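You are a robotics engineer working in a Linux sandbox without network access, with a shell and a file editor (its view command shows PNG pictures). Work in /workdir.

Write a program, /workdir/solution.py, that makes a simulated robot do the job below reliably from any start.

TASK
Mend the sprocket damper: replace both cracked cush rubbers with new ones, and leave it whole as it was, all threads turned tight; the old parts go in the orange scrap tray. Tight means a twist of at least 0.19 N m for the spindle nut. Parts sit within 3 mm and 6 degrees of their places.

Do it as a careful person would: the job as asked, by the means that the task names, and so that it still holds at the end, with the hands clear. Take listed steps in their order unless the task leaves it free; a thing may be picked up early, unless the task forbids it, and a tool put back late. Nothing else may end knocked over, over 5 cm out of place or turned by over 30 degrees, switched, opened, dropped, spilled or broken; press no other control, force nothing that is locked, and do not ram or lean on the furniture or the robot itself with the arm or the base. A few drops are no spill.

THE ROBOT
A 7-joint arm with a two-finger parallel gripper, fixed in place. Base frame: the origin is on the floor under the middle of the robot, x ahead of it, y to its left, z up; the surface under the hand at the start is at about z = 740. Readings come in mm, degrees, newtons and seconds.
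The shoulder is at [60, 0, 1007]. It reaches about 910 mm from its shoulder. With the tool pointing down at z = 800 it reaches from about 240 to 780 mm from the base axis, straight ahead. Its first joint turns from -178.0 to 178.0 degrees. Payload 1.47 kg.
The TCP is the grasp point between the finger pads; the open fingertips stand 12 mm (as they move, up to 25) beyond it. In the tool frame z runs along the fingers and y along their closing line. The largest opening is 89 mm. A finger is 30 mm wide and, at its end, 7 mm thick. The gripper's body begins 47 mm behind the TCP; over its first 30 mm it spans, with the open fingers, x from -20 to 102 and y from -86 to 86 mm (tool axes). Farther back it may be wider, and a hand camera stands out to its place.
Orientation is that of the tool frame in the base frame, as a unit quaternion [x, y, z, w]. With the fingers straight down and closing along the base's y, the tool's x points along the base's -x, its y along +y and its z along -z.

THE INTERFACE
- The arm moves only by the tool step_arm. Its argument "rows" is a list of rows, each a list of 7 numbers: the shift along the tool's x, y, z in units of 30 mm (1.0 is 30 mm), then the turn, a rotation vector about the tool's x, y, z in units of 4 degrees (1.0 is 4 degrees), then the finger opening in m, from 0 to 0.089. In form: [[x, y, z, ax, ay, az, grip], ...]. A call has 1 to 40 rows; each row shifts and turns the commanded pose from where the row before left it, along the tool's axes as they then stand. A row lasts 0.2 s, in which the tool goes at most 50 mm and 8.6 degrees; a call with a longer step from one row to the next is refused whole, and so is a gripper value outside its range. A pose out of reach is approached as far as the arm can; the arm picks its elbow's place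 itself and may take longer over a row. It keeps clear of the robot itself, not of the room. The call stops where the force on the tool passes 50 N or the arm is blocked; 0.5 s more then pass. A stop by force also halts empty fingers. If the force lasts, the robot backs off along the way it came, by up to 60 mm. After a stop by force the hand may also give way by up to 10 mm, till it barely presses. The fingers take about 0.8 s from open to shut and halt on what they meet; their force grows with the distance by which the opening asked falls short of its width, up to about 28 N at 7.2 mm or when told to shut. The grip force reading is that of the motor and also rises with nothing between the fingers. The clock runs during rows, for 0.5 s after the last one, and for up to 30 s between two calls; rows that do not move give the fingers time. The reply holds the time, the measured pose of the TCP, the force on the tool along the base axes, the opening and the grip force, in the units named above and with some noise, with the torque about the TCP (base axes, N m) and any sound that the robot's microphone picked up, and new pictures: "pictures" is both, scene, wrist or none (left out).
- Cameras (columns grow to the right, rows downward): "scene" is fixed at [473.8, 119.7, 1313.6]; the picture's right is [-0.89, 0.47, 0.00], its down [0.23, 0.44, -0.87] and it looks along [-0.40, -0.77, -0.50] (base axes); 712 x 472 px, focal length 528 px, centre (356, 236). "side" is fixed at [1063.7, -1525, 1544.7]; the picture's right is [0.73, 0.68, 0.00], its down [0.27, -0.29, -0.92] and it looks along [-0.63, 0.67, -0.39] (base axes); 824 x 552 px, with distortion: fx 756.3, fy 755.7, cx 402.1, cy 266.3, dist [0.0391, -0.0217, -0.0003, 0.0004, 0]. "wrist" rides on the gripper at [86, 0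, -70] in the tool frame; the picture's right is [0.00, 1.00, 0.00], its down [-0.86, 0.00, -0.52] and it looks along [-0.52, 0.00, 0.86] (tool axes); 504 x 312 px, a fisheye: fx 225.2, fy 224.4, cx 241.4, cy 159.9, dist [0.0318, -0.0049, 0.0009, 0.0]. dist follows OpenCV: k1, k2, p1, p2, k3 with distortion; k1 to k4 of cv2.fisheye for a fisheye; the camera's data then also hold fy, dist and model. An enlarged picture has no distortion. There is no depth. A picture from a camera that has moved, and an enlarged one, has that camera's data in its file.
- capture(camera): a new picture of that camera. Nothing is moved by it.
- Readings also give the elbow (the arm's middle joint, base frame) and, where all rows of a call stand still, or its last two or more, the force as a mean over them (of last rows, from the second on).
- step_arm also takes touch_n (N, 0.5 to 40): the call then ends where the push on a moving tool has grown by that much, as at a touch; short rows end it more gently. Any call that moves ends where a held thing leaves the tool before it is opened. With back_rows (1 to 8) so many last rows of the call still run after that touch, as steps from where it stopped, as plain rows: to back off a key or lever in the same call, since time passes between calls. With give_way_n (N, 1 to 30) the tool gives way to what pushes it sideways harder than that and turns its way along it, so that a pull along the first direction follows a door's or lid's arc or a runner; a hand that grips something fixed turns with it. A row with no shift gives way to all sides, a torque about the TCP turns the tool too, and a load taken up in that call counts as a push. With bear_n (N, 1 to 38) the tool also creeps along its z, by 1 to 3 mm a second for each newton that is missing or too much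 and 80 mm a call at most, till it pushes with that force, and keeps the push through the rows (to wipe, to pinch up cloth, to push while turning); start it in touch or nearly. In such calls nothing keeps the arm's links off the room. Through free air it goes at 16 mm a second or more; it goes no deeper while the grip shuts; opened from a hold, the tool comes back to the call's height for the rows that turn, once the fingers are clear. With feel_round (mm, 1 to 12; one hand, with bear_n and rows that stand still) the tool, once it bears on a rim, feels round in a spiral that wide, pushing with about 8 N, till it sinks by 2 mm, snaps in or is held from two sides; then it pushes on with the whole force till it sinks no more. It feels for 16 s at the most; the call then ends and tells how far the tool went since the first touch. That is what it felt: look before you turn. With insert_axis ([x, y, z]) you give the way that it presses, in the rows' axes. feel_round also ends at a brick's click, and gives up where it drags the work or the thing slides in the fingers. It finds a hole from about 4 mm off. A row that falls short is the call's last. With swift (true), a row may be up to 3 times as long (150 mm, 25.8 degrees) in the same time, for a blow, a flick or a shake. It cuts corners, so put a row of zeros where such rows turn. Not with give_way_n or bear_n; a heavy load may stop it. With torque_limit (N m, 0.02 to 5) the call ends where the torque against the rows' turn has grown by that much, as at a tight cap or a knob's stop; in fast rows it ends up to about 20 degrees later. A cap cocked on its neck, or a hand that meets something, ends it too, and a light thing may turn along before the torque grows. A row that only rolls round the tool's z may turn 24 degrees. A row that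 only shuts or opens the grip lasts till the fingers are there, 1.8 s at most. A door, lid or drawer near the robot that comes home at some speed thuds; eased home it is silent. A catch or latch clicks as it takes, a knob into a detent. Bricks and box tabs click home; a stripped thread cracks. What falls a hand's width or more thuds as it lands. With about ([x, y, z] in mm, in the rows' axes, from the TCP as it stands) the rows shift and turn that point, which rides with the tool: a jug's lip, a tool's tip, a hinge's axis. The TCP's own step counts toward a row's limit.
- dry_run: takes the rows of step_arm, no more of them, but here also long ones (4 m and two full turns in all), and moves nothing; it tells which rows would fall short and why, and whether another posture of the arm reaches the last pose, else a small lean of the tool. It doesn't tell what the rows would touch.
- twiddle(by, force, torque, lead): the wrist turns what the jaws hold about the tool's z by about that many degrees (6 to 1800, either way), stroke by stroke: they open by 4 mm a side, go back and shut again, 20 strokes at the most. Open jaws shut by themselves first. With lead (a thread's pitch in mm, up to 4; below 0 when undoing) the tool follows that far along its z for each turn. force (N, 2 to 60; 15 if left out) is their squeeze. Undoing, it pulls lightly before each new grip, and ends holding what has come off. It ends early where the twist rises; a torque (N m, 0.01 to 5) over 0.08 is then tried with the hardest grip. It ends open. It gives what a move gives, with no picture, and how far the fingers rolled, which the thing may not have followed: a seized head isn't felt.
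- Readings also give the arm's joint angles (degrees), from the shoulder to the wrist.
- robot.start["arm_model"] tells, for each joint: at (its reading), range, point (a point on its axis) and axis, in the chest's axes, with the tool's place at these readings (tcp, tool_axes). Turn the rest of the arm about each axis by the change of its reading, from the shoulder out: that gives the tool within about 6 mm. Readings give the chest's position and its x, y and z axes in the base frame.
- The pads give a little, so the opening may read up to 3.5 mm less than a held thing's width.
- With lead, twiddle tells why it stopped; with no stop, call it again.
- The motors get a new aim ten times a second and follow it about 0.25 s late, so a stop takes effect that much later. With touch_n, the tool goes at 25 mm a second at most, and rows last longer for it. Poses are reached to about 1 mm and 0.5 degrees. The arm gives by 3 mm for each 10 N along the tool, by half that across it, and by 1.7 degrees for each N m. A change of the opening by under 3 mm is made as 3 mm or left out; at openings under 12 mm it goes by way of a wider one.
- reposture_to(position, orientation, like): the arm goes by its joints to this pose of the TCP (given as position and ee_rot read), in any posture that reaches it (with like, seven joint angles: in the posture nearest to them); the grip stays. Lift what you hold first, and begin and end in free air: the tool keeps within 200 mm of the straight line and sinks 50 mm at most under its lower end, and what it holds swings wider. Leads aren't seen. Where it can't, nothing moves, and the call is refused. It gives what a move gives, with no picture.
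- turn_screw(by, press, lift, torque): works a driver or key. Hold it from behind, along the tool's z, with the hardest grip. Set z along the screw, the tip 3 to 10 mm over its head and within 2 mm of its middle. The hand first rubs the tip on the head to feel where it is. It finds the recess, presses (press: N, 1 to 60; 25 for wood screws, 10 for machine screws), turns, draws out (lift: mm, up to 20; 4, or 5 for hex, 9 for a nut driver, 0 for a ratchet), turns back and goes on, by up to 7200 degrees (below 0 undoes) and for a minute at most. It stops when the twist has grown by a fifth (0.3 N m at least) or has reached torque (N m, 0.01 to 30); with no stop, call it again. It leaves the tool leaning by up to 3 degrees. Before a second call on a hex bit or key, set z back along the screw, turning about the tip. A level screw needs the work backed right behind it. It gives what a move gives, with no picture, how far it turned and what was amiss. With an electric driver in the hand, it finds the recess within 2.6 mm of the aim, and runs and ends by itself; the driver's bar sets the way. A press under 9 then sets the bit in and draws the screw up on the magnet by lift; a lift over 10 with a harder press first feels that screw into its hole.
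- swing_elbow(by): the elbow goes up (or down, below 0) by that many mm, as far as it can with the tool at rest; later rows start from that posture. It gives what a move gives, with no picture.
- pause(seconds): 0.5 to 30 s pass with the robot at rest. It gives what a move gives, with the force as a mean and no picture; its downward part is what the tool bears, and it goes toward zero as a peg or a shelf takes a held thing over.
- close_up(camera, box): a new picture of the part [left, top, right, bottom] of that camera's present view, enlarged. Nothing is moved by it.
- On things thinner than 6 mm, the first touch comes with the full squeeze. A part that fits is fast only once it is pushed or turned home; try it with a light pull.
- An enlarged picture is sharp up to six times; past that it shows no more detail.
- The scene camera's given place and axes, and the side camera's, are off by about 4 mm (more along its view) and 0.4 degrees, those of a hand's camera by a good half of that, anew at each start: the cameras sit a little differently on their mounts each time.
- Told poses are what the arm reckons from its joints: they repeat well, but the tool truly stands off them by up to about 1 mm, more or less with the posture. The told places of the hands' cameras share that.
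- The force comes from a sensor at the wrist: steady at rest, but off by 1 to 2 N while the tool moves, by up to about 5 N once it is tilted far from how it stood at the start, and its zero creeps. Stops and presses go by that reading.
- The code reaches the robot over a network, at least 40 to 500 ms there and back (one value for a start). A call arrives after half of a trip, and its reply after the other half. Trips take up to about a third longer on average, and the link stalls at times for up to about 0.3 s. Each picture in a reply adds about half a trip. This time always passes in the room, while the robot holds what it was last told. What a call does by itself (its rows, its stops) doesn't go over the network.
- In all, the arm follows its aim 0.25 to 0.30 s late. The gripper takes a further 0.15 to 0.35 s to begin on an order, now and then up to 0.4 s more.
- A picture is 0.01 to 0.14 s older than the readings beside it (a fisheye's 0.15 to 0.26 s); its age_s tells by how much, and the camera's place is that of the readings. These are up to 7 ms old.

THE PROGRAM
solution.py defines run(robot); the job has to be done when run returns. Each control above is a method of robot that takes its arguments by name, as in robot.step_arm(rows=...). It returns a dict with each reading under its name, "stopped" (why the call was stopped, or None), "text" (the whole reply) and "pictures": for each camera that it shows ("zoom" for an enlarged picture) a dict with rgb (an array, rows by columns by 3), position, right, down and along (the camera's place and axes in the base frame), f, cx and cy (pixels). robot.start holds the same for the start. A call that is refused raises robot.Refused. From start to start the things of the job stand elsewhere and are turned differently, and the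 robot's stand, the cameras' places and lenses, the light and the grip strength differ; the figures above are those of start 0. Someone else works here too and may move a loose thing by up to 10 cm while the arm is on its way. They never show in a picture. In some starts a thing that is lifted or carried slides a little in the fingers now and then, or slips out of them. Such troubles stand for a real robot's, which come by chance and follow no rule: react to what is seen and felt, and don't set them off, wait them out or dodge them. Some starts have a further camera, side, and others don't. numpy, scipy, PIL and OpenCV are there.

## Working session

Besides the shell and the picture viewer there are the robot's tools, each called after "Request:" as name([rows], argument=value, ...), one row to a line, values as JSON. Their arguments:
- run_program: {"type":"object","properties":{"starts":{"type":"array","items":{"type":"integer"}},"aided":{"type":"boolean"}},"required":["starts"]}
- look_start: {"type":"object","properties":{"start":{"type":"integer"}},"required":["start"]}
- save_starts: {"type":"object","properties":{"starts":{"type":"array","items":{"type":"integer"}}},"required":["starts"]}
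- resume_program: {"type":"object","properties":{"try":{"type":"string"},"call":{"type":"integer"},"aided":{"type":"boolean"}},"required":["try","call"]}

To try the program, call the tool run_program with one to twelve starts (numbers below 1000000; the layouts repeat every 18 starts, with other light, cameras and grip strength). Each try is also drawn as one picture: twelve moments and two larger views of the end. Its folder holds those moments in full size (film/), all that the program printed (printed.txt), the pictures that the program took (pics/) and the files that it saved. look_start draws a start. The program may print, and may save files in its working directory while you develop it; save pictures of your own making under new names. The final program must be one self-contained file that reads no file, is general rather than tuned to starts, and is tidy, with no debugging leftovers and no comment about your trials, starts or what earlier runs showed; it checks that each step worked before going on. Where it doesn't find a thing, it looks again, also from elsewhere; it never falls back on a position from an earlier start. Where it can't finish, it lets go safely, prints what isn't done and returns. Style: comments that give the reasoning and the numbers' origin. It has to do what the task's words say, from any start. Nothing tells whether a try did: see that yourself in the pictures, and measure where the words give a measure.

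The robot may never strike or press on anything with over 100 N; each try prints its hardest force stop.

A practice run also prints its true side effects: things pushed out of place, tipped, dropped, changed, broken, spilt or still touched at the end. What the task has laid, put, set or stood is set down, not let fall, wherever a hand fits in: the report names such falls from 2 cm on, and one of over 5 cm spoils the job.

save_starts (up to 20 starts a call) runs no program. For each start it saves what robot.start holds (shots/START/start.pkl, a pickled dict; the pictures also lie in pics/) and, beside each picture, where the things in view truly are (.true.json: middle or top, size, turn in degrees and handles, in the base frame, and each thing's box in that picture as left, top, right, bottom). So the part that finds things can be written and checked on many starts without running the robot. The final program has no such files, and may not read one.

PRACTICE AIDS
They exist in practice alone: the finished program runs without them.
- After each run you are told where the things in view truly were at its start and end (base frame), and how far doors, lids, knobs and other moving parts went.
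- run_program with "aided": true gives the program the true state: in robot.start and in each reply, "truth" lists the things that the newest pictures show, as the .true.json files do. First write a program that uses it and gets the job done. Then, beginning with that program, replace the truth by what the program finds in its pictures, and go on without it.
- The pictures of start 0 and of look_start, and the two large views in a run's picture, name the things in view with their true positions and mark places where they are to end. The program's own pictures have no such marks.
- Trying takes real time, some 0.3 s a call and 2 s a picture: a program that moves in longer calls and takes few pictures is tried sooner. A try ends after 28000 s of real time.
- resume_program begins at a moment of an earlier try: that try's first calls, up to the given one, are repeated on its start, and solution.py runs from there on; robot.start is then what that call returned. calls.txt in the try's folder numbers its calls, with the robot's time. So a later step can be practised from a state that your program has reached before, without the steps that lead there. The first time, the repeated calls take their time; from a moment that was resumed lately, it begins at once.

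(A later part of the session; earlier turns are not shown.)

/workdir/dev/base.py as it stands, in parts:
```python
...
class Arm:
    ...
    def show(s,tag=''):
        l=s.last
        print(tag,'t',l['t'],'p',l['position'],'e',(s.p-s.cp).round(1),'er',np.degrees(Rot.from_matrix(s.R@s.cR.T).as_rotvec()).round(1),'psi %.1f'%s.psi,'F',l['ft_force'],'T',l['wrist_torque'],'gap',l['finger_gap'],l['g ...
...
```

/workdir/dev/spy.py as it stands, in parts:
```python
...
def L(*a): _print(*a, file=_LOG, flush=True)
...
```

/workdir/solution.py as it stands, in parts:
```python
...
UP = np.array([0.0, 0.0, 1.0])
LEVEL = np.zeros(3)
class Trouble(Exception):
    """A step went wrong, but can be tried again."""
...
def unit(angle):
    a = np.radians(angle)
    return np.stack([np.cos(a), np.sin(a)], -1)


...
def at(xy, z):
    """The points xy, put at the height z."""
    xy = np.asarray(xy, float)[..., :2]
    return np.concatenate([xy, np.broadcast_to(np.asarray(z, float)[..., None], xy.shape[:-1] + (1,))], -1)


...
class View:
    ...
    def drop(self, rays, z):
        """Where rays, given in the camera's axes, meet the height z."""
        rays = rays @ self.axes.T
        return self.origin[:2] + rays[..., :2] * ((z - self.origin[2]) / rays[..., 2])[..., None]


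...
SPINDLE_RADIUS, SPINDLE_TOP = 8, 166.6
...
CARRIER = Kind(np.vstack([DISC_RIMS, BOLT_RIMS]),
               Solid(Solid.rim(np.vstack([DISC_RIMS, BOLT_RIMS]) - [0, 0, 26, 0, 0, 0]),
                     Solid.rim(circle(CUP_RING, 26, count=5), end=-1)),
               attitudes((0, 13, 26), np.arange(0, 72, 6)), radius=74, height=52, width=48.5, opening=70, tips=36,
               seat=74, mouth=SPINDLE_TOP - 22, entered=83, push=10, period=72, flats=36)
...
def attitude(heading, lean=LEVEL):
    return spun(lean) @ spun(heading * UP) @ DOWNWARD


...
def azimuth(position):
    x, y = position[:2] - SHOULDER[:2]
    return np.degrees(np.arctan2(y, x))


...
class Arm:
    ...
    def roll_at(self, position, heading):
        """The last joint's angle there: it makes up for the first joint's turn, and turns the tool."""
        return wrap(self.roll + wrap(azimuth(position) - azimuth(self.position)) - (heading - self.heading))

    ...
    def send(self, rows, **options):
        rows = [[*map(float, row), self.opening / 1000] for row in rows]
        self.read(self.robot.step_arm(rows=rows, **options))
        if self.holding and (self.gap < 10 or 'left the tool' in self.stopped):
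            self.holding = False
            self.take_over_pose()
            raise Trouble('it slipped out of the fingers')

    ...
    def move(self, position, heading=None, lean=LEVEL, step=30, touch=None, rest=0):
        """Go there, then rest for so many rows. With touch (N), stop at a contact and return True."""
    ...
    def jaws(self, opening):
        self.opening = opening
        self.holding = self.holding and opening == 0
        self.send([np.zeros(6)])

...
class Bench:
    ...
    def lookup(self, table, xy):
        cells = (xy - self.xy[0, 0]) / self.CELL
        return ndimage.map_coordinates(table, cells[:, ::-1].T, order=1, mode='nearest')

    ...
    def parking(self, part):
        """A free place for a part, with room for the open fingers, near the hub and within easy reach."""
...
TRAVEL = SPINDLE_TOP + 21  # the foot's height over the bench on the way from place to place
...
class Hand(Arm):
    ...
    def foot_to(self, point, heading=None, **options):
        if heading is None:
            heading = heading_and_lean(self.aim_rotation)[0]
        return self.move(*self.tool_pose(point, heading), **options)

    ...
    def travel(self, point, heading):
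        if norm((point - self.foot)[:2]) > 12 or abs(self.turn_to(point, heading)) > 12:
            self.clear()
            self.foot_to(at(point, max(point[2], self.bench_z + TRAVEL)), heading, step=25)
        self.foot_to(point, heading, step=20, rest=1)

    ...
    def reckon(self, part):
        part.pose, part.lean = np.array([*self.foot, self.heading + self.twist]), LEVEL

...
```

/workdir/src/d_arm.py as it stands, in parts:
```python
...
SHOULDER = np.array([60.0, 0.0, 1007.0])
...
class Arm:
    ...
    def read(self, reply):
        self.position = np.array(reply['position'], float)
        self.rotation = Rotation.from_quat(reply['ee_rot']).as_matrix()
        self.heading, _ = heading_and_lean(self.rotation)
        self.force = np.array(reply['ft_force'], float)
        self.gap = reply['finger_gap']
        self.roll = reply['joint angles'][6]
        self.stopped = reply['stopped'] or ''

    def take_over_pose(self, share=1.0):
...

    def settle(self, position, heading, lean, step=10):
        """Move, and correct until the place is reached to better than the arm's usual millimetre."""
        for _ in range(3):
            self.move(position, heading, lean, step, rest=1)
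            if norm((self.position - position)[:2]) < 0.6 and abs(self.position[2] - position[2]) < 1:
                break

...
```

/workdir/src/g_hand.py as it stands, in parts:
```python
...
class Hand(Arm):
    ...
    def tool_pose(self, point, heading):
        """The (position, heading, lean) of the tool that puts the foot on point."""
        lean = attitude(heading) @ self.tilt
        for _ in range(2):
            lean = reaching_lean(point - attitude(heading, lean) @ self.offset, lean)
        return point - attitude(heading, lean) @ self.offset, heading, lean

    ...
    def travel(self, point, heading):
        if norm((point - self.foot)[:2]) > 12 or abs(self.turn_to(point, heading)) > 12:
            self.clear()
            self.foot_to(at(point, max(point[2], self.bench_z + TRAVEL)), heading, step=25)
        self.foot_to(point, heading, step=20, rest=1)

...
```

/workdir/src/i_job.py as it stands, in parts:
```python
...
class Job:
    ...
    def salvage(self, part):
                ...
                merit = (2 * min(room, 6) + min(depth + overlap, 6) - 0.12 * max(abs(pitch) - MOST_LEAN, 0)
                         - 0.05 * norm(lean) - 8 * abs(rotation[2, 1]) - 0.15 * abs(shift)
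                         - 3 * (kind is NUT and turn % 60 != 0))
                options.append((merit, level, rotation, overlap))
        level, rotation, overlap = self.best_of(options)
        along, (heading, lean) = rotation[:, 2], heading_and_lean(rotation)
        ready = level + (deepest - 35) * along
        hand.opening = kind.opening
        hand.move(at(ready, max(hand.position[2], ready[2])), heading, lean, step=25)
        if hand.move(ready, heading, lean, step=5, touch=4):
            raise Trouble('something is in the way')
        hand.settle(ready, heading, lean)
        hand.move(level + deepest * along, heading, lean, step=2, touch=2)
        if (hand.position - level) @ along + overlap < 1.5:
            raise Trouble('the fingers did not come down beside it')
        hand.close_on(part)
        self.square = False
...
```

```bash
cd /workdir; grep -vE '^      #' runs/024_start6/log.txt | cut -c1-260
```

```text
> survey #0 t0
  FELT 0.0
  SURVEY z 740.0 mount [ 1.   1.1  0.3  0.3  0.  -0. ] hub [585.5 230.3] [0.5 0.3] tray [587.8  35.2 740.  101.4] spares [(array([437. , 263.3]), 'bench'), (array([434. ,   9.8]), 'bench')]
> take_off nut #22 t24
  HEAD 240 room 20 [585.5 230.3 886. ]
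  GRIP gap 23.9 offset [-0.2 -0.4 27.4] tilt [-0.  0.  0.]
> park nut #31 t230
  HEAD 185 room 21 [469.5 106.3 740. ]
!! nut: it slipped out of the fingers
> hunt nut #34 t237
  GUESS nut stand [470.3 106.1] 0.86 [470.   99.5 745.8] t0 | 0.36 [532.7  68.4 756.1] t82 | 0.32 [509.3 155.5 761.6] t81 | 0.32 [504.8 159.4 752.1] t83 ('true', [469.0, 99.0, 747.0], 0)
  FOUND nut score 0.85 loose [470.   99.4 746.7] tilt 0 ('true', [469.0, 99.0, 747.0], 0, 'err', array([ 1. ,  0.4, -0.3]))
> pick_up nut #52 t267
  HEAD 125 room 19 [470.   99.4 740. ]
  SIGHT nut scores 0.80 0.13 [470.   99.4 740.  -24.7] ('true', [469.0, 99.0, 747.0], 0, 'err', array([1. , 0.4]))
  GRIP gap 23.9 offset [-0.2  0.2 26.9] tilt [-0.  0.  0.]
> park nut #60 t282
  HEAD 10 room 20 [469.5 106.3 740. ]
  SIGHT nut scores 0.96 0.13 [ 470.7  107.3  740.  -140. ] ('true', [470.0, 107.0, 747.0], 0, 'err', array([0.7, 0.3]))
> take_off washer #69 t300
  HEAD 370 room 20 [585.5 230.3 882. ]
  GRIP gap 35.2 offset [ 0.3  0.4 23.8] tilt [-0.  0.  0.]
> park washer #78 t315
  HEAD 150 room 14 [449.5 194.3 740. ]
  SIGHT washer [(array([451.8, 193.9, 740. ,   0. ]), np.float32(0.8890292))] [451.6 194.  740.    0. ] ('true', [451.0, 194.0, 742.0], 0, 'err', array([ 0.6, -0. ]))
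> take_off spacer #87 t334
  HEAD 150 room 20 [585.5 230.3 866. ]
  GRIP gap 25.5 offset [ 0.4  0.3 27.5] tilt [-0.  0.  0.]
> park spacer #95 t347
  HEAD 185 room 15 [481.5  46.3 740. ]
  SIGHT spacer scores 0.91 0.17 [481.2  46.9 740.    0. ] ('true', [481.0, 47.0, 748.0], 0, 'err', array([ 0.2, -0.1]))
> take_off carrier #104 t364
  HEAD 198 room 20 [585.5 230.3 814. ]
  GRIP gap 47.6 offset [ 0.7 -0.1 59.2] tilt [-0.  0.  0.]
> park carrier #112 t381
  HEAD 200 room 47 [537.5 410.3 740. ]
!! carrier: it slipped out of the fingers
> hunt carrier #115 t390
  GUESS carrier stand [537.4 411.5] 0.86 [526.2 406.  765. ] t0 | 0.12 [592.5 339.3 782.9] t27 | 0.11 [557.  368.6 775.7] t16 | 0.10 [601.  340.8 784. ] t27 ('true', [525.0, 405.0, 766.0], 0)
  FOUND carrier score 0.85 loose [525.9 406.1 765.3] tilt 0 ('true', [525.0, 405.0, 766.0], 0, 'err', array([ 0.9,  1.1, -0.7]))
> pick_up carrier #133 t428
  HEAD 377 room 46 [525.9 406.1 740. ]
  SIGHT carrier [(array([525.9, 406.1, 740. ,   0. ]), np.float32(0.79076576))] [525.6 405.8 740.   -1.5] ('true', [525.0, 405.0, 766.0], 0, 'err', array([0.6, 0.8]))
  GRIP gap 47.6 offset [-0.3 -0.  58.6] tilt [-0.  0.  0.]
> park carrier #144 t450
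  HEAD 20 room 46 [537.5 410.3 740. ]
  SIGHT carrier [(array([539.1, 410.2, 740. ,   4. ]), np.float32(0.74674106))] [538.5 410.6 740.    2. ] ('true', [538.0, 410.0, 766.0], 0, 'err', array([0.5, 0.6]))
> cracked_rubbers carrier #152 t464
  RUBBERS [(array([599.1, 272.2]), [599.0, 272.0, 819.0]), (array([550. , 204.4]), [549.0, 204.0, 819.0])]
> take_off cracked rubber #162 t482
  HEAD 100 room 3 [599.1 272.2 806. ]
  GRIP gap 26.5 offset [-0.1  0.8 39.4] tilt [-0.  0.  0.]
> scrap cracked rubber #169 t497
> find_tray #169 t497
  HEAD 280 room 16 [594.6  10.2 744. ]
  SIGHT cracked rubber scores 0.85 0.13 [596.5  11.9 744.    0. ] ('true', [596.0, 11.0, 757.0], 0, 'err', array([0.5, 0.9]))
> take_off cracked rubber #181 t519
  HEAD 245 room 3 [550.  204.4 806. ]
  GRIP gap 26.5 offset [-0.1 -0.4 39.4] tilt [-0.  0.  0.]
> scrap cracked rubber #188 t534
> find_tray #188 t534
  HEAD 100 room 7 [572.6  57.9 744. ]
  SIGHT cracked rubber scores 0.84 0.19 [573.8  57.6 744.    0. ] ('true', [573.0, 58.0, 757.0], 0, 'err', array([ 0.8, -0.4]))
> pick_up new rubber #200 t557
  HEAD 100 room 24 [437.  263.3 740. ]
  SIGHT new rubber scores 0.85 0.05 [437.4 261.2 740.    0. ] ('true', [437.0, 262.0, 753.0], 0, 'err', array([ 0.4, -0.8]))
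  GRIP gap 26.0 offset [ 0.3 -0.2 38.9] tilt [-0.  0.  0.]
> fit new rubber #208 t573
  HEAD 100 room 3 [599.1 272.2 806. ]
> press_home new rubber #217 t592
  FELT 4.2
  FELT 0.1
> pick_up new rubber #230 t611
  HEAD 435 room 21 [434.    9.8 740. ]
  SIGHT new rubber scores 0.90 0.03 [431.7   3.5 740.    0. ] ('true', [431.0, 4.0, 753.0], 0, 'err', array([ 0.7, -0.5]))
  GRIP gap 26.5 offset [ 0.4  0.5 38.9] tilt [-0.  0.  0.]
> fit new rubber #238 t628
  HEAD 65 room 3 [550.  204.4 806. ]
> press_home new rubber #245 t642
  FELT 4.6
  FELT 0.1
> pick_up carrier #257 t660
  HEAD 416 room 56 [538.5 410.6 740. ]
  SIGHT carrier [(array([538.5, 410.6, 740. ,   4. ]), np.float32(0.7261975))] [538.3 410.3 740.    2.1] ('true', [538.0, 410.0, 766.0], 0, 'err', array([0.3, 0.3]))
  GRIP gap 47.6 offset [ 0.1  0.1 58.8] tilt [-0.  0.  0.]
> fit carrier #267 t680
  HEAD 54 room 20 [585.5 230.3 814. ]
> press_home carrier #276 t705
  FELT 0.2
> pick_up spacer #280 t712
  HEAD 375 room 14 [481.2  46.9 740. ]
  SIGHT spacer scores 0.94 0.09 [481.  47. 740.   0.] ('true', [481.0, 47.0, 748.0], 0, 'err', array([ 0., -0.]))
  GRIP gap 24.8 offset [ 0.3 -0.1 28. ] tilt [-0.  0.  0.]
> fit spacer #288 t727
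  HEAD 15 room 20 [585.5 230.3 866. ]
> press_home spacer #295 t742
  FELT 0.2
> pick_up washer #299 t748
  HEAD 330 room 12 [451.6 194.  740. ]
  SIGHT washer scores 0.96 0.04 [451.6 194.1 740.    0. ] ('true', [451.0, 194.0, 742.0], 0, 'err', array([0.6, 0.1]))
  GRIP gap 34.5 offset [-0.7  1.1 24.6] tilt [-0.1 -0.1  0. ]
> fit washer #307 t764
  HEAD 330 room 20 [585.5 230.3 882. ]
> press_home washer #316 t779
  FELT 0.3
> pick_up nut #320 t785
  HEAD 10 room 19 [470.7 107.3 740. ]
  SIGHT nut scores 0.97 0.16 [ 470.8  107.2  740.  -140. ] ('true', [470.0, 107.0, 747.0], 0, 'err', array([0.8, 0.2]))
  GRIP gap 23.9 offset [-0.5  0.4 27.7] tilt [-0.  0.  0.]
> fit nut #330 t803
  HEAD 10 room 20 [585.5 230.3 886. ]
> press_home nut #340 t994
  FELT 0.1
> check_scrap #343 t998
> find_tray #343 t998
  SIGHT cracked rubber scores 0.84 0.21 [596.7  11.3 744.    0. ] ('true', [596.0, 11.0, 757.0], 0, 'err', array([0.7, 0.3]))
  SIGHT cracked rubber scores 0.84 0.22 [573.2  57.9 744.    0. ] ('true', [573.0, 58.0, 757.0], 0, 'err', array([ 0.2, -0.1]))
!! Done: both rubbers are replaced, the nut is tight, and the old rubbers are in the tray.
> stand_down #353 t1008
```

```bash
cd /workdir; cat > dev/drop.py <<'EOF'

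# ---------------- dev: let parts fall on purpose, to practise the recovery ----------------
_rng = None; _left = {}
PLAN = {'nut': ['side', 'hub'], 'washer': ['hub', 'plate'], 'spacer': ['side', 'hub']}
def _drop(j, part, how):
    h, b, rng = j.hand, j.bench, _rng
    lean, z, heading = LEVEL, b.z + TRAVEL, None
    if how == 'side':
        xy = b.parking(part); z = b.z + 70; heading = azimuth(xy)
        h.travel(at(xy, b.z + TRAVEL), heading)
        lean = at(unit(azimuth(xy) - 90), 0) * 68
        h.move(at(xy, b.z + TRAVEL + 20) - attitude(heading, lean) @ h.offset, heading, lean)
        h.move(at(xy, z) - attitude(heading, lean) @ h.offset, heading, lean, touch=4)
    elif how == 'askew':
        h.travel(at(b.hub + rng.uniform(-3, 3, 2), b.z + SPINDLE_TOP - 15), h.heading + rng.uniform(15, 36) * -np.sign(h.roll_at(b.hub, h.heading)) * -1)
    else:
        for _ in range(100):
            xy = {'hub': b.hub + rng.uniform(10, 55) * unit(rng.uniform(0, 360)), 'plate': b.hub + rng.uniform(85, 115) * unit(rng.uniform(0, 360)),
                  'tray': b.tray[:2] + rng.uniform(-45, 45, 2), 'spindle': b.hub + rng.uniform(-5, 5, 2)}[how]
            if b.lookup(b.inside, xy[None])[0] > 70: break
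        h.travel(at(xy, z), azimuth(xy) + rng.uniform(-90, 90))
        if how in ('plate', 'tray'): h.foot_to(at(xy, b.z + (60 if part.kind is CARRIER else 110)), touch=3)
        h.move(h.position, lean=at(unit(rng.uniform(0, 360)) * rng.uniform(0, 15), 0))
    L('  DROP', part.name, how, h.foot)
    h.jaws(89); h.send([np.zeros(6)] * 5)
    if how == 'side':
        h.reckon(part); part.place = 'lost'
        h.move(h.position + 140 * UP, lean=lean)
    raise Trouble('DROP')
def _dropping(name):
    f = getattr(Job, name)
    def g(j, part):
        global _rng
        if _rng is None: _rng = np.random.default_rng(int(abs(j.bench.hub[0]) * 1000))
        todo = _left.setdefault(part.name, list(PLAN.get(part.name, [])))
        if todo and j.square: _drop(j, part, todo.pop(0))
        return f(j, part)
    setattr(Job, name, g)
_dropping('park'); _dropping('fit')
EOF
cat src/*.py dev/spy.py dev/drop.py > solution.py; python -m py_compile solution.py
```

```text
(no output)
```

Request:
run_program(starts=[2], aided=true)

```text
start 2: the program ran to its end; ended at 1190 s after 442 calls; force stops 0; side effects: none; picture: runs/025_start2/film.png
truly, at the start (base frame, mm): black cush rubber middle [421.0, 49.0, 753.0], turned 73.0 degrees; black cush rubber middle [420.0, 286.0, 819.0], turned -45.0 degrees; black cush rubber middle [409.0, 126.0, 753.0], turned 167.0 degrees; black cush rubber middle [502.0, 273.0, 819.0], turned -45.0 degrees; sprocket carrier middle [463.0, 293.0, 840.0], turned -45.0 degrees; wheel spacer middle [463.0, 293.0, 874.0], turned -45.0 degrees; spindle washer middle [463.0, 293.0, 884.0], turned -45.0 degrees; spindle nut middle [463.0, 293.0, 893.0], turned -45.0 degrees; cracked cush rubber middle [456.0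, 250.0, 819.0], turned -45.0 degrees; w scrap top [562.0, 124.0, 744.0], turned -48.0 degrees; sprocket damper leaflet middle [598.0, 443.0, 873.0], turned -47.0 degrees; orange scrap tray middle [562.0, 124.0, 755.0], turned -48.0 degrees
truly, at the end (base frame, mm): black cush rubber middle [456.0, 250.0, 819.0], turned 107.0 degrees; black cush rubber middle [420.0, 286.0, 819.0], turned -45.0 degrees; black cush rubber middle [444.0, 333.0, 819.0], turned -178.0 degrees; black cush rubber middle [502.0, 273.0, 819.0], turned -45.0 degrees; sprocket carrier middle [463.0, 293.0, 840.0], turned -46.0 degrees; wheel spacer middle [463.0, 294.0, 874.0], turned 103.0 degrees; spindle washer middle [463.0, 294.0, 884.0], turned 112.0 degrees; spindle nut middle [463.0, 293.0, 893.0], turned 78.0 degrees; cracked cush rubber middle [580.0, 110.0, 757.0], turned 120.0 degrees; cracked cush rubber middle [540.0, 141.0, 757.0], turned -25.0 degrees; w scrap top [562.0, 124.0, 744.0], turned -48.0 degrees; orange scrap tray middle [562.0, 124.0, 755.0], turned -48.0 degrees; sprocket damper leaflet middle [598.0, 443.0, 873.0], turned -47.0 degrees
nut: the arm fell short of its aim
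nut: DROP
washer: DROP
spacer: the arm fell short of its aim
spacer: DROP
washer: DROP
Done: both rubbers are replaced, the nut is tight, and the old rubbers are in the tray.
```

```bash
cd /workdir; cat > dev/show.sh <<'EOF'
# usage: show.sh RUN  -> the recovery-related lines of a log
grep -E '^!!|DROP|GUESS|FOUND|salvage|none|Trace|Error' runs/$1/log.txt | cut -c1-${2:-210}
EOF
sh dev/show.sh 025_start2; grep -B4 "fell short" runs/025_start2/log.txt | cut -c1-330; grep -A9 "> salvage" runs/025_start2/log.txt | cut -c1-200 | head -50
```

```text
!! nut: the arm fell short of its aim
  DROP nut hub [465.8 339.1 927.9]
!! nut: DROP
  GUESS nut stand [466.  339.2] 0.81 [465.9 339.9 851.8] t1 | 0.81 [465.9 339.9 851.8] t1 | 0.33 [563.4 299.4 753.9] t68 | 0.31 [460.7 398.  763. ] t73 ('true', [466.0, 338.0, 852.0], 0)
  FOUND nut score 0.79 astray [466.  339.8 852.5] tilt 0 ('true', [466.0, 338.0, 852.0], 0, 'err', array([-0. ,  1.8,  0.5]))
> salvage nut #59 t288
  DROP washer hub [444.8 304.  927.6]
!! washer: DROP
  GUESS washer stand [444.9 304.4] 0.69 [425.4 318.  846.5] t0 | 0.34 [373.8 270.2 758.2] t81 | 0.32 [464.2 288.7 880.5] t43 | 0.27 [543.2 265.5 768. ] t69 ('true', [425.0, 316.0, 847.0], 180)
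  FOUND washer score 0.76 astray [425.2 317.8 847. ] tilt 1 ('true', [425.0, 316.0, 847.0], 180, 'err', array([0.2, 1.8, 0. ]))
> salvage washer #105 t373
!! spacer: the arm fell short of its aim
  DROP spacer hub [466.7 316.6 927.9]
!! spacer: DROP
  GUESS spacer stand [467.5 316.8] 0.55 [465.9 331.1 858. ] t88 | 0.54 [465.9 331.1 858. ] t89 | 0.28 [361.8 288.2 752.6] t16 | 0.27 [464.8 290.3 881.1] t44 ('true', [466.0, 331.0, 857.0], 90)
  FOUND spacer score 0.62 astray [466.  331.1 858.9] tilt 88 ('true', [466.0, 331.0, 857.0], 90, 'err', array([-0. ,  0.1,  1.9]))
> salvage spacer #158 t478
  DROP washer plate [402.5 221.2 852.4]
!! washer: DROP
  GUESS washer stand [403. 221.] 0.81 [375.8 208.8 740.3] t2 | 0.36 [347.9 220.4 751.8] t28 | 0.34 [378.1 204.4 754.1] t6 | 0.28 [494.2 140.  758. ] t66 ('true', [376.0, 207.0, 742.0], 0)
  FOUND washer score 0.94 loose [376.1 208.7 742. ] tilt 1 ('true', [376.0, 207.0, 742.0], 0, 'err', array([ 0.1,  1.7, -0. ]))
> salvage washer #368 t903
!! Done: both rubbers are replaced, the nut is tight, and the old rubbers are in the tray.
      #33 t239 step 20  [347.8, 218.9, 955.1] F [0.1, -0.2, -0.1] gap 24.1 27.9 q7 -12.9 ez 1292  
      #34 t240 step 2  [347.9, 219.0, 956.1] F [-0.3, -0.2, 0.0] gap 24.1 28.1 q7 -13.0 ez 1292  
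      #35 t245 step 9  [327.4, 203.2, 958.1] F [-1.3, 0.0, -0.4] gap 24.1 27.8 q7 99.0 ez 1167  
      #36 t246 step 5 {'touch_n': 4} [327.1, 203.4, 956.1] F [-0.7, -0.1, -0.5] gap 24.1 27.7 q7 99.2 ez 1166  out of reach, approached as far as the arm can: row 1 (row 1: the arm would meet the robot's body; short by 25.0 mm and 0.0 degrees)
!! nut: the arm fell short of its aim
--
      #131 t426 step 11  [491.6, 39.2, 956.7] F [0.3, 0.1, -0.8] gap 25.6 27.8 q7 7.5 ez 1300  
      #132 t428 step 2  [491.7, 39.1, 956.6] F [0.0, 0.1, -0.6] gap 25.6 27.2 q7 7.3 ez 1300  
      #133 t431 step 9  [464.4, 36.6, 959.7] F [-1.0, 0.6, -0.3] gap 25.6 27.8 q7 110.7 ez 1201  
      #134 t436 step 5 {'touch_n': 4} [466.2, 36.9, 855.6] F [-0.6, 0.6, -0.5] gap 25.6 28.4 q7 91.9 ez 1060  out of reach, approached as far as the arm can: row 4 (row 4: joint 5 at its end (1 is at the shoulder); short by 6.0 mm and 0.0 degrees)
!! spacer: the arm fell short of its aim
> salvage nut #59 t288
      #60 t290 step 4  [467.4, 352.6, 964.5] F [0.4, 0.6, -0.1] gap 40.0 0.0 q7 116.8 ez 1213  
      #61 t294 step 13 {'touch_n': 4} [466.6, 352.8, 902.9] F [0.5, -0.1, 0.0] gap 40.0 0.1 q7 116.3 ez 1201  
      #62 t295 step 2  [466.6, 352.9, 903.3] F [0.3, 0.1, 0.3] gap 40.0 0.1 q7 116.3 ez 1201  
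      #63 t299 step 18 {'touch_n': 2} [466.5, 344.7, 871.9] F [0.3, 0.1, 0.3] gap 40.0 0.1 q7 115.2 ez 1193 row 18: TOUCH now lies on the row's line, as far along as th 
      #64 t301 step 1  [466.4, 345.2, 872.8] F [0.7, 0.1, 2.3] gap 24.1 28.4 q7 115.2 ez 1193  
  GRIP gap 24.1 offset [-1.9  0.1 28.3] tilt [-0.1 15.   0. ]
      #65 t303 step 6  [466.8, 344.8, 893.4] F [0.5, 0.7, -0.2] gap 24.1 27.8 q7 115.6 ez 1200  
      #66 t305 step 7  [466.5, 343.7, 956.8] F [0.4, 0.3, -0.7] gap 24.1 28.0 q7 116.7 ez 1216  
> park nut #66 t305
--
> salvage washer #105 t373
      #106 t375 step 5  [425.0, 317.8, 966.5] F [0.5, 0.2, -0.3] gap 50.0 0.0 q7 82.1 ez 1295  
      #107 t379 step 14 {'touch_n': 4} [424.2, 316.7, 898.9] F [-0.1, -0.1, 0.4] gap 50.0 0.0 q7 76.2 ez 1287  
      #108 t380 step 2  [424.4, 316.6, 899.0] F [-0.1, 0.1, 0.2] gap 50.0 0.0 q7 76.2 ez 1287  
      #109 t381 step 2  [424.4, 317.9, 898.8] F [0.3, 0.3, 0.0] gap 50.0 0.1 q7 76.1 ez 1287  
      #110 t385 step 18 {'touch_n': 2} [424.8, 317.9, 868.3] F [0.1, 0.4, 0.6] gap 50.0 0.2 q7 72.1 ez 1278 row 18: TOUCH now lies on the row's line, as far along as th 
      #111 t387 step 1  [424.8, 317.8, 869.9] F [-1.2, -0.9, 4.6] gap 35.6 27.7 q7 72.0 ez 1278  
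  GRIP gap 35.6 offset [ 0.2 -0.1 24.9] tilt [ 0. -0.  0.]
      #112 t389 step 6  [424.7, 317.6, 890.5] F [0.3, 0.3, -0.2] gap 35.6 27.9 q7 74.5 ez 1283  
      #113 t391 step 7  [424.6, 317.6, 953.5] F [0.0, 0.7, -0.3] gap 35.6 28.4 q7 81.1 ez 1295  
--
> salvage spacer #158 t478
      #159 t485 step 25  [464.9, 307.0, 965.5] F [-0.1, -0.7, 0.1] gap 40.0 0.1 q7 -10.8 ez 1033  
      #160 t488 step 13 {'touch_n': 4} [464.6, 307.5, 904.9] F [-0.3, -0.5, -0.2] gap 40.0 0.0 q7 -11.1 ez 1003  
      #161 t489 step 2  [464.8, 307.4, 905.1] F [-0.3, -0.2, -0.2] gap 40.0 0.1 q7 -11.1 ez 1005  
      #162 t493 step 18 {'touch_n': 2} [465.7, 323.4, 874.6] F [-0.5, -0.3, 0.1] gap 40.0 0.1 q7 -10.9 ez 997  
      #163 t495 step 1  [464.2, 324.6, 875.9] F [-2.4, 1.7, 1.6] gap 25.9 27.6 q7 -10.8 ez 997  
  GRIP gap 25.9 offset [ 4.8  1.3 29.1] tilt [ -0. -32.   0.]
      #164 t497 step 6  [465.9, 323.7, 897.2] F [-0.4, -0.2, -0.5] gap 25.9 28.1 q7 -10.6 ez 1004  
      #165 t499 step 6  [465.7, 323.4, 952.5] F [-0.8, 0.0, -0.4] gap 25.9 27.9 q7 -10.3 ez 1031  
> park spacer #165 t499
--
> salvage washer #368 t903
      #369 t906 step 8  [370.4, 207.2, 966.0] F [-0.2, -0.1, 0.1] gap 50.0 0.0 q7 -106.3 ez 1091  
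      #370 t914 step 35 {'touch_n': 4} [368.7, 206.0, 795.2] F [-0.3, -0.2, 0.1] gap 50.0 0.1 q7 -102.0 ez 1035  
      #371 t915 step 2  [368.9, 205.8, 795.3] F [-0.5, -0.3, 0.3] gap 50.0 0.0 q7 -102.0 ez 1035  
      #372 t916 step 2  [371.1, 207.8, 794.4] F [-0.5, -0.3, -0.2] gap 50.0 0.0 q7 -101.9 ez 1035  
      #373 t917 step 2  [370.2, 207.1, 794.7] F [-0.5, 0.1, -0.1] gap 50.0 0.0 q7 -102.2 ez 1035  
      #374 t921 step 18 {'touch_n': 2} [378.8, 209.2, 766.2] F [-0.6, -0.5, 0.7] gap 50.0 0.0 q7 -102.0 ez 1027 row 17: TOUCH now lies on the row's line, as far along as th 
      #375 t923 step 1  [378.7, 209.5, 767.9] F [-1.1, -0.7, 4.8] gap 33.8 28.4 q7 -102.0 ez 1028  
  GRIP gap 33.8 offset [ 9.9 -0.1 25.7] tilt [  0.  -15.1   0. ]
      #376 t925 step 6  [378.2, 209.4, 787.6] F [-0.5, -0.2, -0.6] gap 33.8 28.1 q7 -102.4 ez 1036  
```

```bash
cd /workdir; python - <<'EOF'
p='/workdir/src/d_arm.py'; s=open(p).read()
s=s.replace("""        self.roll = reply['joint angles'][6]
""","""        self.roll = reply['joint angles'][6]
        self.elbow = reply['elbow']
""")
s=s.replace('''    def settle(self, position''','''    def cross(self, position, heading, lean):
        """A move through free air. A lean can make the elbow sag toward the work, so it is put up again."""
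        self.move(position, heading, lean, step=25)
        if self.elbow[2] < SHOULDER[2] + 80:
            self.read(self.robot.swing_elbow(by=150))

    def settle(self, position''')
open(p,'w').write(s)
p='/workdir/src/g_hand.py'; s=open(p).read()
s=s.replace("self.foot_to(at(point, max(point[2], self.bench_z + TRAVEL)), heading, step=25)","self.cross(*self.tool_pose(at(point, max(point[2], self.bench_z + TRAVEL)), heading))")
open(p,'w').write(s)
p='/workdir/src/i_job.py'; s=open(p).read()
s=s.replace("hand.move(at(ready, max(hand.position[2], ready[2])), heading, lean, step=25)","hand.cross(at(ready, max(hand.position[2], ready[2])), heading, lean)")
open(p,'w').write(s)
p='/workdir/dev/drop.py'; s=open(p).read()
s=s.replace("z = b.z + 70; heading = azimuth(xy)\n","z = b.z + 60; heading = azimuth(xy) + rng.choice([-90, 90])\n").replace("at(unit(azimuth(xy) - 90), 0) * 68","at(unit(heading - 90), 0) * 66")
s=s.replace("PLAN = {'nut': ['side', 'hub'], 'washer': ['hub', 'plate'], 'spacer': ['side', 'hub']}","PLAN = {'nut': ['side', 'hub', 'tray'], 'washer': ['spindle', 'hub'], 'spacer': ['side', 'plate'], 'carrier': ['askew']}")
open(p,'w').write(s)
EOF
cat src/*.py dev/spy.py dev/drop.py > solution.py; python -m py_compile solution.py
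```

```text
(no output)
```

Request:
run_program(starts=[8,12], aided=true)

```text
start 8: the program ran to its end; ended at 2092 s after 904 calls; force stops 0; side effects: none; picture: runs/026_start8/film.png
truly, at the start (base frame, mm): black cush rubber middle [276.0, 302.0, 753.0], turned 135.0 degrees; black cush rubber middle [399.0, 506.0, 819.0], turned -90.0 degrees; black cush rubber middle [272.0, 422.0, 753.0], turned 170.0 degrees; black cush rubber middle [449.0, 438.0, 819.0], turned -90.0 degrees; sprocket carrier middle [435.0, 480.0, 840.0], turned -90.0 degrees; wheel spacer middle [435.0, 480.0, 874.0], turned -90.0 degrees; spindle washer middle [435.0, 480.0, 884.0], turned -90.0 degrees; spindle nut middle [435.0, 480.0, 893.0], turned -90.0 degrees; cracked cush rubber middle [449.0, 522.0, 819.0], turned -90.0 degrees; cracked cush rubber middle [399.0, 454.0, 819.0], turned -90.0 degrees; w scrap top [437.0, 254.0, 744.0], turned -88.0 degrees; orange scrap tray middle [437.0, 254.0, 755.0], turned -88.0 degrees; sprocket damper leaflet middle [635.0, 479.0, 873.0], turned -88.0 degrees
truly, at the end (base frame, mm): black cush rubber middle [449.0, 522.0, 819.0], turned 86.0 degrees; black cush rubber middle [399.0, 506.0, 819.0], turned -90.0 degrees; black cush rubber middle [400.0, 454.0, 819.0], turned -136.0 degrees; black cush rubber middle [449.0, 438.0, 819.0], turned -90.0 degrees; sprocket carrier middle [435.0, 480.0, 840.0], turned -90.0 degrees; wheel spacer middle [435.0, 480.0, 874.0], turned -162.0 degrees; spindle washer middle [435.0, 480.0, 884.0], turned 27.0 degrees; spindle nut middle [405.0, 293.0, 751.0], turned 61.0 degrees; cracked cush rubber middle [440.0, 281.0, 757.0], turned -103.0 degrees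; cracked cush rubber middle [441.0, 228.0, 757.0], turned -61.0 degrees; w scrap top [437.0, 254.0, 744.0], turned -88.0 degrees; orange scrap tray middle [437.0, 254.0, 755.0], turned -88.0 degrees; sprocket damper leaflet middle [635.0, 479.0, 873.0], turned -88.0 degrees
nut: DROP
washer: DROP
spacer: DROP
spacer: DROP
carrier: DROP
new rubber: it slipped out of the fingers
spacer: it slipped out of the fingers
washer: DROP
washer: it slipped out of the fingers
nut: it slipped out of the fingers
nut: DROP
nut: DROP
nut: the fingers did not come down beside it
nut: the fingers did not come down beside it
nut: the fingers did not come down beside it
nut: the fingers did not come down beside it
nut: the fingers did not come down beside it
nut: the fingers did not come down beside it
nut: the fingers did not come down beside it
nut: something is in the way
nut: the fingers did not come down beside it
nut: the fingers did not come down beside it
Not done: the nut could not be brought to its place. the nut is not fitted

start 12: the program ran to its end; ended at 298 s after 52 calls; force stops 10, the hardest at 87 N; side effects: w carrier is still touched; picture: runs/026_start12/film.png
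truly, at the start (base frame, mm): black cush rubber middle [388.0, -40.0, 753.0], turned 107.0 degrees; black cush rubber middle [535.0, -322.0, 819.0], turned 135.0 degrees; black cush rubber middle [423.0, -80.0, 753.0], turned -134.0 degrees; black cush rubber middle [452.0, -309.0, 819.0], turned 135.0 degrees; sprocket carrier middle [492.0, -329.0, 840.0], turned 135.0 degrees; wheel spacer middle [492.0, -329.0, 874.0], turned 135.0 degrees; spindle washer middle [492.0, -329.0, 884.0], turned 135.0 degrees; spindle nut middle [492.0, -329.0, 893.0], turned 135.0 degrees; cracked cush rubber middle [511.0, -368.0, 819.0], turned 135.0 degrees; cracked cush rubber middle [498.0, -285.0, 819.0], turned 135.0 degrees; w scrap top [356.0, -173.0, 744.0], turned 140.0 degrees; orange scrap tray middle [356.0, -173.0, 755.0], turned 140.0 degrees
truly, at the end (base frame, mm): 
nut: stopped in row 4: the force on the tool passed its limit at 63 N (the readings are from after the stop); the commanded pose is now the measured one
nut: stopped in row 7: the force on the tool passed its limit at 62 N (the readings are from after the stop); the commanded pose is now the measured one
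nut: stopped in row 5: the force on the tool passed its limit at 56 N (the readings are from after the stop); the commanded pose is now the measured one
nut: stopped in row 6: the force on the tool passed its limit at 65 N (the readings are from after the stop); the commanded pose is now the measured one
nut: stopped in row 6: the force on the tool passed its limit at 58 N (the readings are from after the stop); the commanded pose is now the measured one
nut: stopped in row 5: the force on the tool passed its limit at 63 N (the readings are from after the stop); the commanded pose is now the measured one
nut: stopped in row 5: the force on the tool passed its limit at 62 N (the readings are from after the stop); the commanded pose is now the measured one
nut: stopped in row 6: the force on the tool passed its limit at 58 N (the readings are from after the stop); the commanded pose is now the measured one
nut: stopped in row 3: the force on the tool passed its limit at 87 N (the readings are from after the stop); the commanded pose is now the measured one
nut: stopped in row 10: the arm was blocked (hand on something outside); the commanded pose is now the measured one
nut: stopped in row 7: the force on the tool passed its limit at 56 N (the readings are from after the stop); the commanded pose is now the measured one
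nut: stopped in row 9: the arm was blocked (hand on something outside); the commanded pose is now the measured one
nut: stopped in row 9: the arm was blocked (hand on something outside); the commanded pose is now the measured one
Not done: the nut could not be brought to its place. the new rubber is not fitted; the new rubber is not fitted; the carrier is not fitted; the spacer is not fitted; the washer is not fitted; the nut is not fitted
```

```bash
cd /workdir; sed -n '/> park nut/,$p' runs/026_start12/log.txt | cut -c1-250 | head -36
```

```text
(no output)
```

```bash
cd /workdir; sh dev/show.sh 026_start8 190; grep -c swin runs/026_start8/log.txt
```

```text
  DROP nut side [332.8 348.2 800.5]
!! nut: DROP
  GUESS nut stand [332.7 348.3] 0.76 [349.9 348.4 750.5] t90 | 0.41 [361.1 410.2 755.9] t79 | 0.35 [375.4 289.1 759.7] t81 | 0.35 [406.5 193.2 761. ] t52 ('true', [349.0, 348.0, 752.0], 90)
  FOUND nut score 0.78 astray [349.6 348.4 751.2] tilt 89 ('true', [349.0, 348.0, 752.0], 90, 'err', array([ 0.6,  0.4, -0.8]))
> salvage nut #57 t291
  DROP washer spindle [435.7 473.  927.8]
!! washer: DROP
  GUESS washer stand [435.3 473.8] 0.76 [452.  438.6 845.7] t1 | 0.35 [514.  476.6 766.7] t72 | 0.32 [403.7 559.1 757.5] t70 | 0.28 [421.6 387.6 766.1] t65 None
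  FOUND washer score 0.73 astray [452.  438.5 846.2] tilt 0 None
> salvage washer #107 t392
  DROP spacer side [329.  256.1 799.8]
!! spacer: DROP
  GUESS spacer stand [328.9 256.6] 0.69 [300.9 289.5 745.8] t2 | 0.51 [300.8 291.8 751.7] t20 | 0.30 [273.9 302.  779.8] t16 | 0.29 [293.9 288.1 754.1] t41 None
  FOUND spacer score 0.78 loose [301.2 289.5 746.6] tilt 1 None
  DROP spacer plate [407.6 394.5 849.9]
!! spacer: DROP
  GUESS spacer stand [408.6 394.3] 0.65 [411.7 360.  746.4] t4 | 0.65 [411.7 360.  746.4] t4 | 0.33 [304.3 484.9 751. ] t47 | 0.31 [306.8 487.8 750.4] t51 None
  FOUND spacer score 0.81 loose [412.5 359.8 746.8] tilt 1 None
> salvage spacer #190 t563
  DROP carrier askew [434.3 482.4 891.5]
!! carrier: DROP
  GUESS carrier stand [434.2 482.8] 0.75 [436.2 480.3 839.7] t0 | 0.50 [436.4 478.7 839.2] t5 | 0.46 [435.9 480.2 836.5] t1 | 0.35 [436.6 481.3 835. ] t2 None
  FOUND carrier score 0.75 hub [436.1 480.2 839.7] tilt 0 None
!! new rubber: it slipped out of the fingers
  GUESS new rubber stand [272.4 422.2] 0.85 [273.3 422.8 752.3] t1 | 0.41 [302.8 482.1 760.8] t30 | 0.40 [293.2 487.8 759.1] t30 | 0.40 [292.5 487.5 760.4] t30 None
  FOUND new rubber score 0.85 loose [273.4 422.6 753. ] tilt 3 None
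!! spacer: it slipped out of the fingers
  GUESS spacer stand [328.7 258.1] 0.47 [282.5 203.9 753.8] t71 | 0.30 [291.7 209.8 754.5] t71 | 0.26 [342.2 344.9 765.1] t18 | 0.25 [395.9 307.2 760.1] t46 None
  FOUND spacer score 0.66 astray [280.8 204.4 752.1] tilt 78 None
> salvage spacer #442 t1087
  DROP washer hub [426.5 468.2 928.7]
!! washer: DROP
  GUESS washer stand [426.3 468.3] 0.57 [401.7 441.1 845.9] t1 | 0.39 [516.2 479.  767. ] t71 | 0.34 [514.7 478.9 757.9] t72 | 0.32 [514.3 463.9 765.5] t72 None
  FOUND washer score 0.66 astray [401.6 440.9 846.6] tilt 0 None
> salvage washer #512 t1235
!! washer: it slipped out of the fingers
  GUESS washer stand [320.7 605.4] 0.93 [322.1 606.2 739.8] t2 | 0.31 [355.7 525.1 756.8] t77 | 0.31 [365.7 560.  761.5] t78 | 0.29 [355.  547.3 757.3] t82 None
  FOUND washer score 0.98 loose [322.  606.1 741.1] tilt 0 None
!! nut: it slipped out of the fingers
  GUESS nut stand [337.6 345. ] 0.83 [343.  339.2 745.4] t1 | 0.38 [361.3 409.6 755.3] t78 | 0.36 [375.8 277.2 761.4] t82 | 0.32 [401.6 402.1 754.9] t52 None
  FOUND nut score 0.89 loose [342.9 339.1 746.3] tilt 1 None
  DROP nut hub [400.2 461.4 927.8]
!! nut: DROP
  GUESS nut stand [400.1 461.5] 0.77 [398.6 460.8 851.5] t0 | 0.37 [362.8 405.5 752.3] t75 | 0.32 [362.2 405.3 751.4] t76 | 0.31 [526.9 478.8 763.9] t71 ('true', [398.0, 460.0, 853.0], 180)
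  FOUND nut score 0.79 astray [398.4 460.8 852.3] tilt 0 ('true', [398.0, 460.0, 853.0], 180, 'err', array([ 0.4,  0.8, -0.7]))
> salvage nut #637 t1483
  DROP nut tray [404.4 291.7 849.9]
!! nut: DROP
  GUESS nut stand [404.4 291.7] 0.88 [405.7 292.9 749.6] t0 | 0.88 [405.7 292.9 749.6] t0 | 0.35 [371.7 401.2 758.7] t84 | 0.35 [440.6 307.1 750.9] t85 ('true', [405.0, 292.0, 751.0], 180)
  FOUND nut score 0.96 astray [405.6 292.8 750.8] tilt 0 ('true', [405.0, 292.0, 751.0], 180, 'err', array([ 0.6,  0.8, -0.2]))
> salvage nut #685 t1584
!! nut: the fingers did not come down beside it
  GUESS nut stand [405.6 292.8] 0.86 [405.5 292.8 749.6] t1 | 0.86 [405.5 292.8 749.6] t1 | 0.34 [372.1 401.1 759.6] t85 | 0.33 [440.5 309.  759.1] t88 ('true', [405.0, 292.0, 751.0], 180)
  FOUND nut score 0.96 loose [405.6 292.8 750.6] tilt 0 ('true', [405.0, 292.0, 751.0], 180, 'err', array([ 0.6,  0.8, -0.4]))
> salvage nut #709 t1641
!! nut: the fingers did not come down beside it
  GUESS nut stand [405.6 292.8] 0.87 [405.6 292.6 749.6] t0 | 0.86 [405.6 292.6 749.6] t0 | 0.35 [372.7 401.5 759.3] t85 | 0.35 [441.2 309.3 757.6] t89 ('true', [405.0, 292.0, 751.0], 180)
  FOUND nut score 0.96 loose [405.6 292.8 750.5] tilt 0 ('true', [405.0, 292.0, 751.0], 180, 'err', array([ 0.6,  0.8, -0.5]))
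> salvage nut #734 t1694
!! nut: the fingers did not come down beside it
  GUESS nut stand [405.6 292.8] 0.86 [405.7 292.8 750.1] t1 | 0.86 [405.7 292.8 750.1] t0 | 0.38 [371.9 401.8 758.5] t86 | 0.37 [368.2 402.  754.2] t85 ('true', [405.0, 292.0, 751.0], 180)
  FOUND nut score 0.96 astray [405.7 292.8 750.6] tilt 0 ('true', [405.0, 292.0, 751.0], 180, 'err', array([ 0.7,  0.8, -0.4]))
> salvage nut #757 t1748
!! nut: the fingers did not come down beside it
  GUESS nut stand [405.7 292.8] 0.86 [405.6 292.8 750. ] t1 | 0.86 [405.6 292.8 750. ] t1 | 0.32 [369.8 401.5 755. ] t82 | 0.31 [440.1 308.3 757.1] t86 ('true', [405.0, 293.0, 751.0], 180)
  FOUND nut score 0.96 astray [405.6 292.9 750.7] tilt 0 ('true', [405.0, 293.0, 751.0], 180, 'err', array([ 0.6, -0.1, -0.3]))
> salvage nut #781 t1805
!! nut: the fingers did not come down beside it
  GUESS nut stand [405.6 292.9] 0.87 [405.6 292.8 749.9] t0 | 0.87 [405.6 292.8 749.9] t0 | 0.39 [438.6 309.8 759. ] t86 | 0.35 [371.9 401.7 758.7] t84 ('true', [405.0, 293.0, 751.0], 180)
  FOUND nut score 0.95 loose [405.5 292.9 750.5] tilt 0 ('true', [405.0, 293.0, 751.0], 180, 'err', array([ 0.5, -0.1, -0.5]))
> salvage nut #804 t1860
!! nut: the fingers did not come down beside it
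  GUESS nut stand [405.5 292.9] 0.88 [405.7 292.8 749.9] t0 | 0.87 [405.7 292.8 749.9] t0 | 0.36 [372.2 401.3 759.1] t86 | 0.36 [439.4 306.6 753.4] t89 ('true', [405.0, 292.0, 751.0], 180)
  FOUND nut score 0.96 loose [405.7 292.7 750.5] tilt 0 ('true', [405.0, 292.0, 751.0], 180, 'err', array([ 0.7,  0.7, -0.5]))
> salvage nut #829 t1916
!! nut: the fingers did not come down beside it
  GUESS nut stand [405.7 292.7] 0.87 [405.7 292.7 749.8] t0 | 0.87 [405.7 292.7 749.8] t0 | 0.38 [372.1 401.7 758.7] t86 | 0.35 [439.2 306.6 751.9] t85 ('true', [405.0, 292.0, 751.0], 180)
  FOUND nut score 0.96 loose [405.6 292.8 750.5] tilt 0 ('true', [405.0, 292.0, 751.0], 180, 'err', array([ 0.6,  0.8, -0.5]))
> salvage nut #852 t1968
!! nut: something is in the way
  GUESS nut stand [405.6 292.8] 0.87 [405.6 292.7 750. ] t0 | 0.86 [405.6 292.7 750. ] t0 | 0.36 [368.7 403.2 752.1] t87 | 0.33 [440.6 308.9 755.1] t90 ('true', [405.0, 293.0, 751.0], 180)
  FOUND nut score 0.96 loose [405.7 292.8 750.3] tilt 0 ('true', [405.0, 293.0, 751.0], 180, 'err', array([ 0.7, -0.2, -0.7]))
> salvage nut #873 t2017
!! nut: the fingers did not come down beside it
  GUESS nut stand [405.7 292.8] 0.87 [405.8 292.9 750. ] t1 | 0.87 [405.8 292.9 750. ] t1 | 0.33 [398.8 385.1 765.6] t72 | 0.31 [441.3 308.9 757.8] t87 ('true', [405.0, 293.0, 751.0], 180)
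  FOUND nut score 0.96 loose [405.6 292.9 750.6] tilt 0 ('true', [405.0, 293.0, 751.0], 180, 'err', array([ 0.6, -0.1, -0.4]))
> salvage nut #898 t2072
!! nut: the fingers did not come down beside it
!! Not done: the nut could not be brought to its place. the nut is not fitted
0
```

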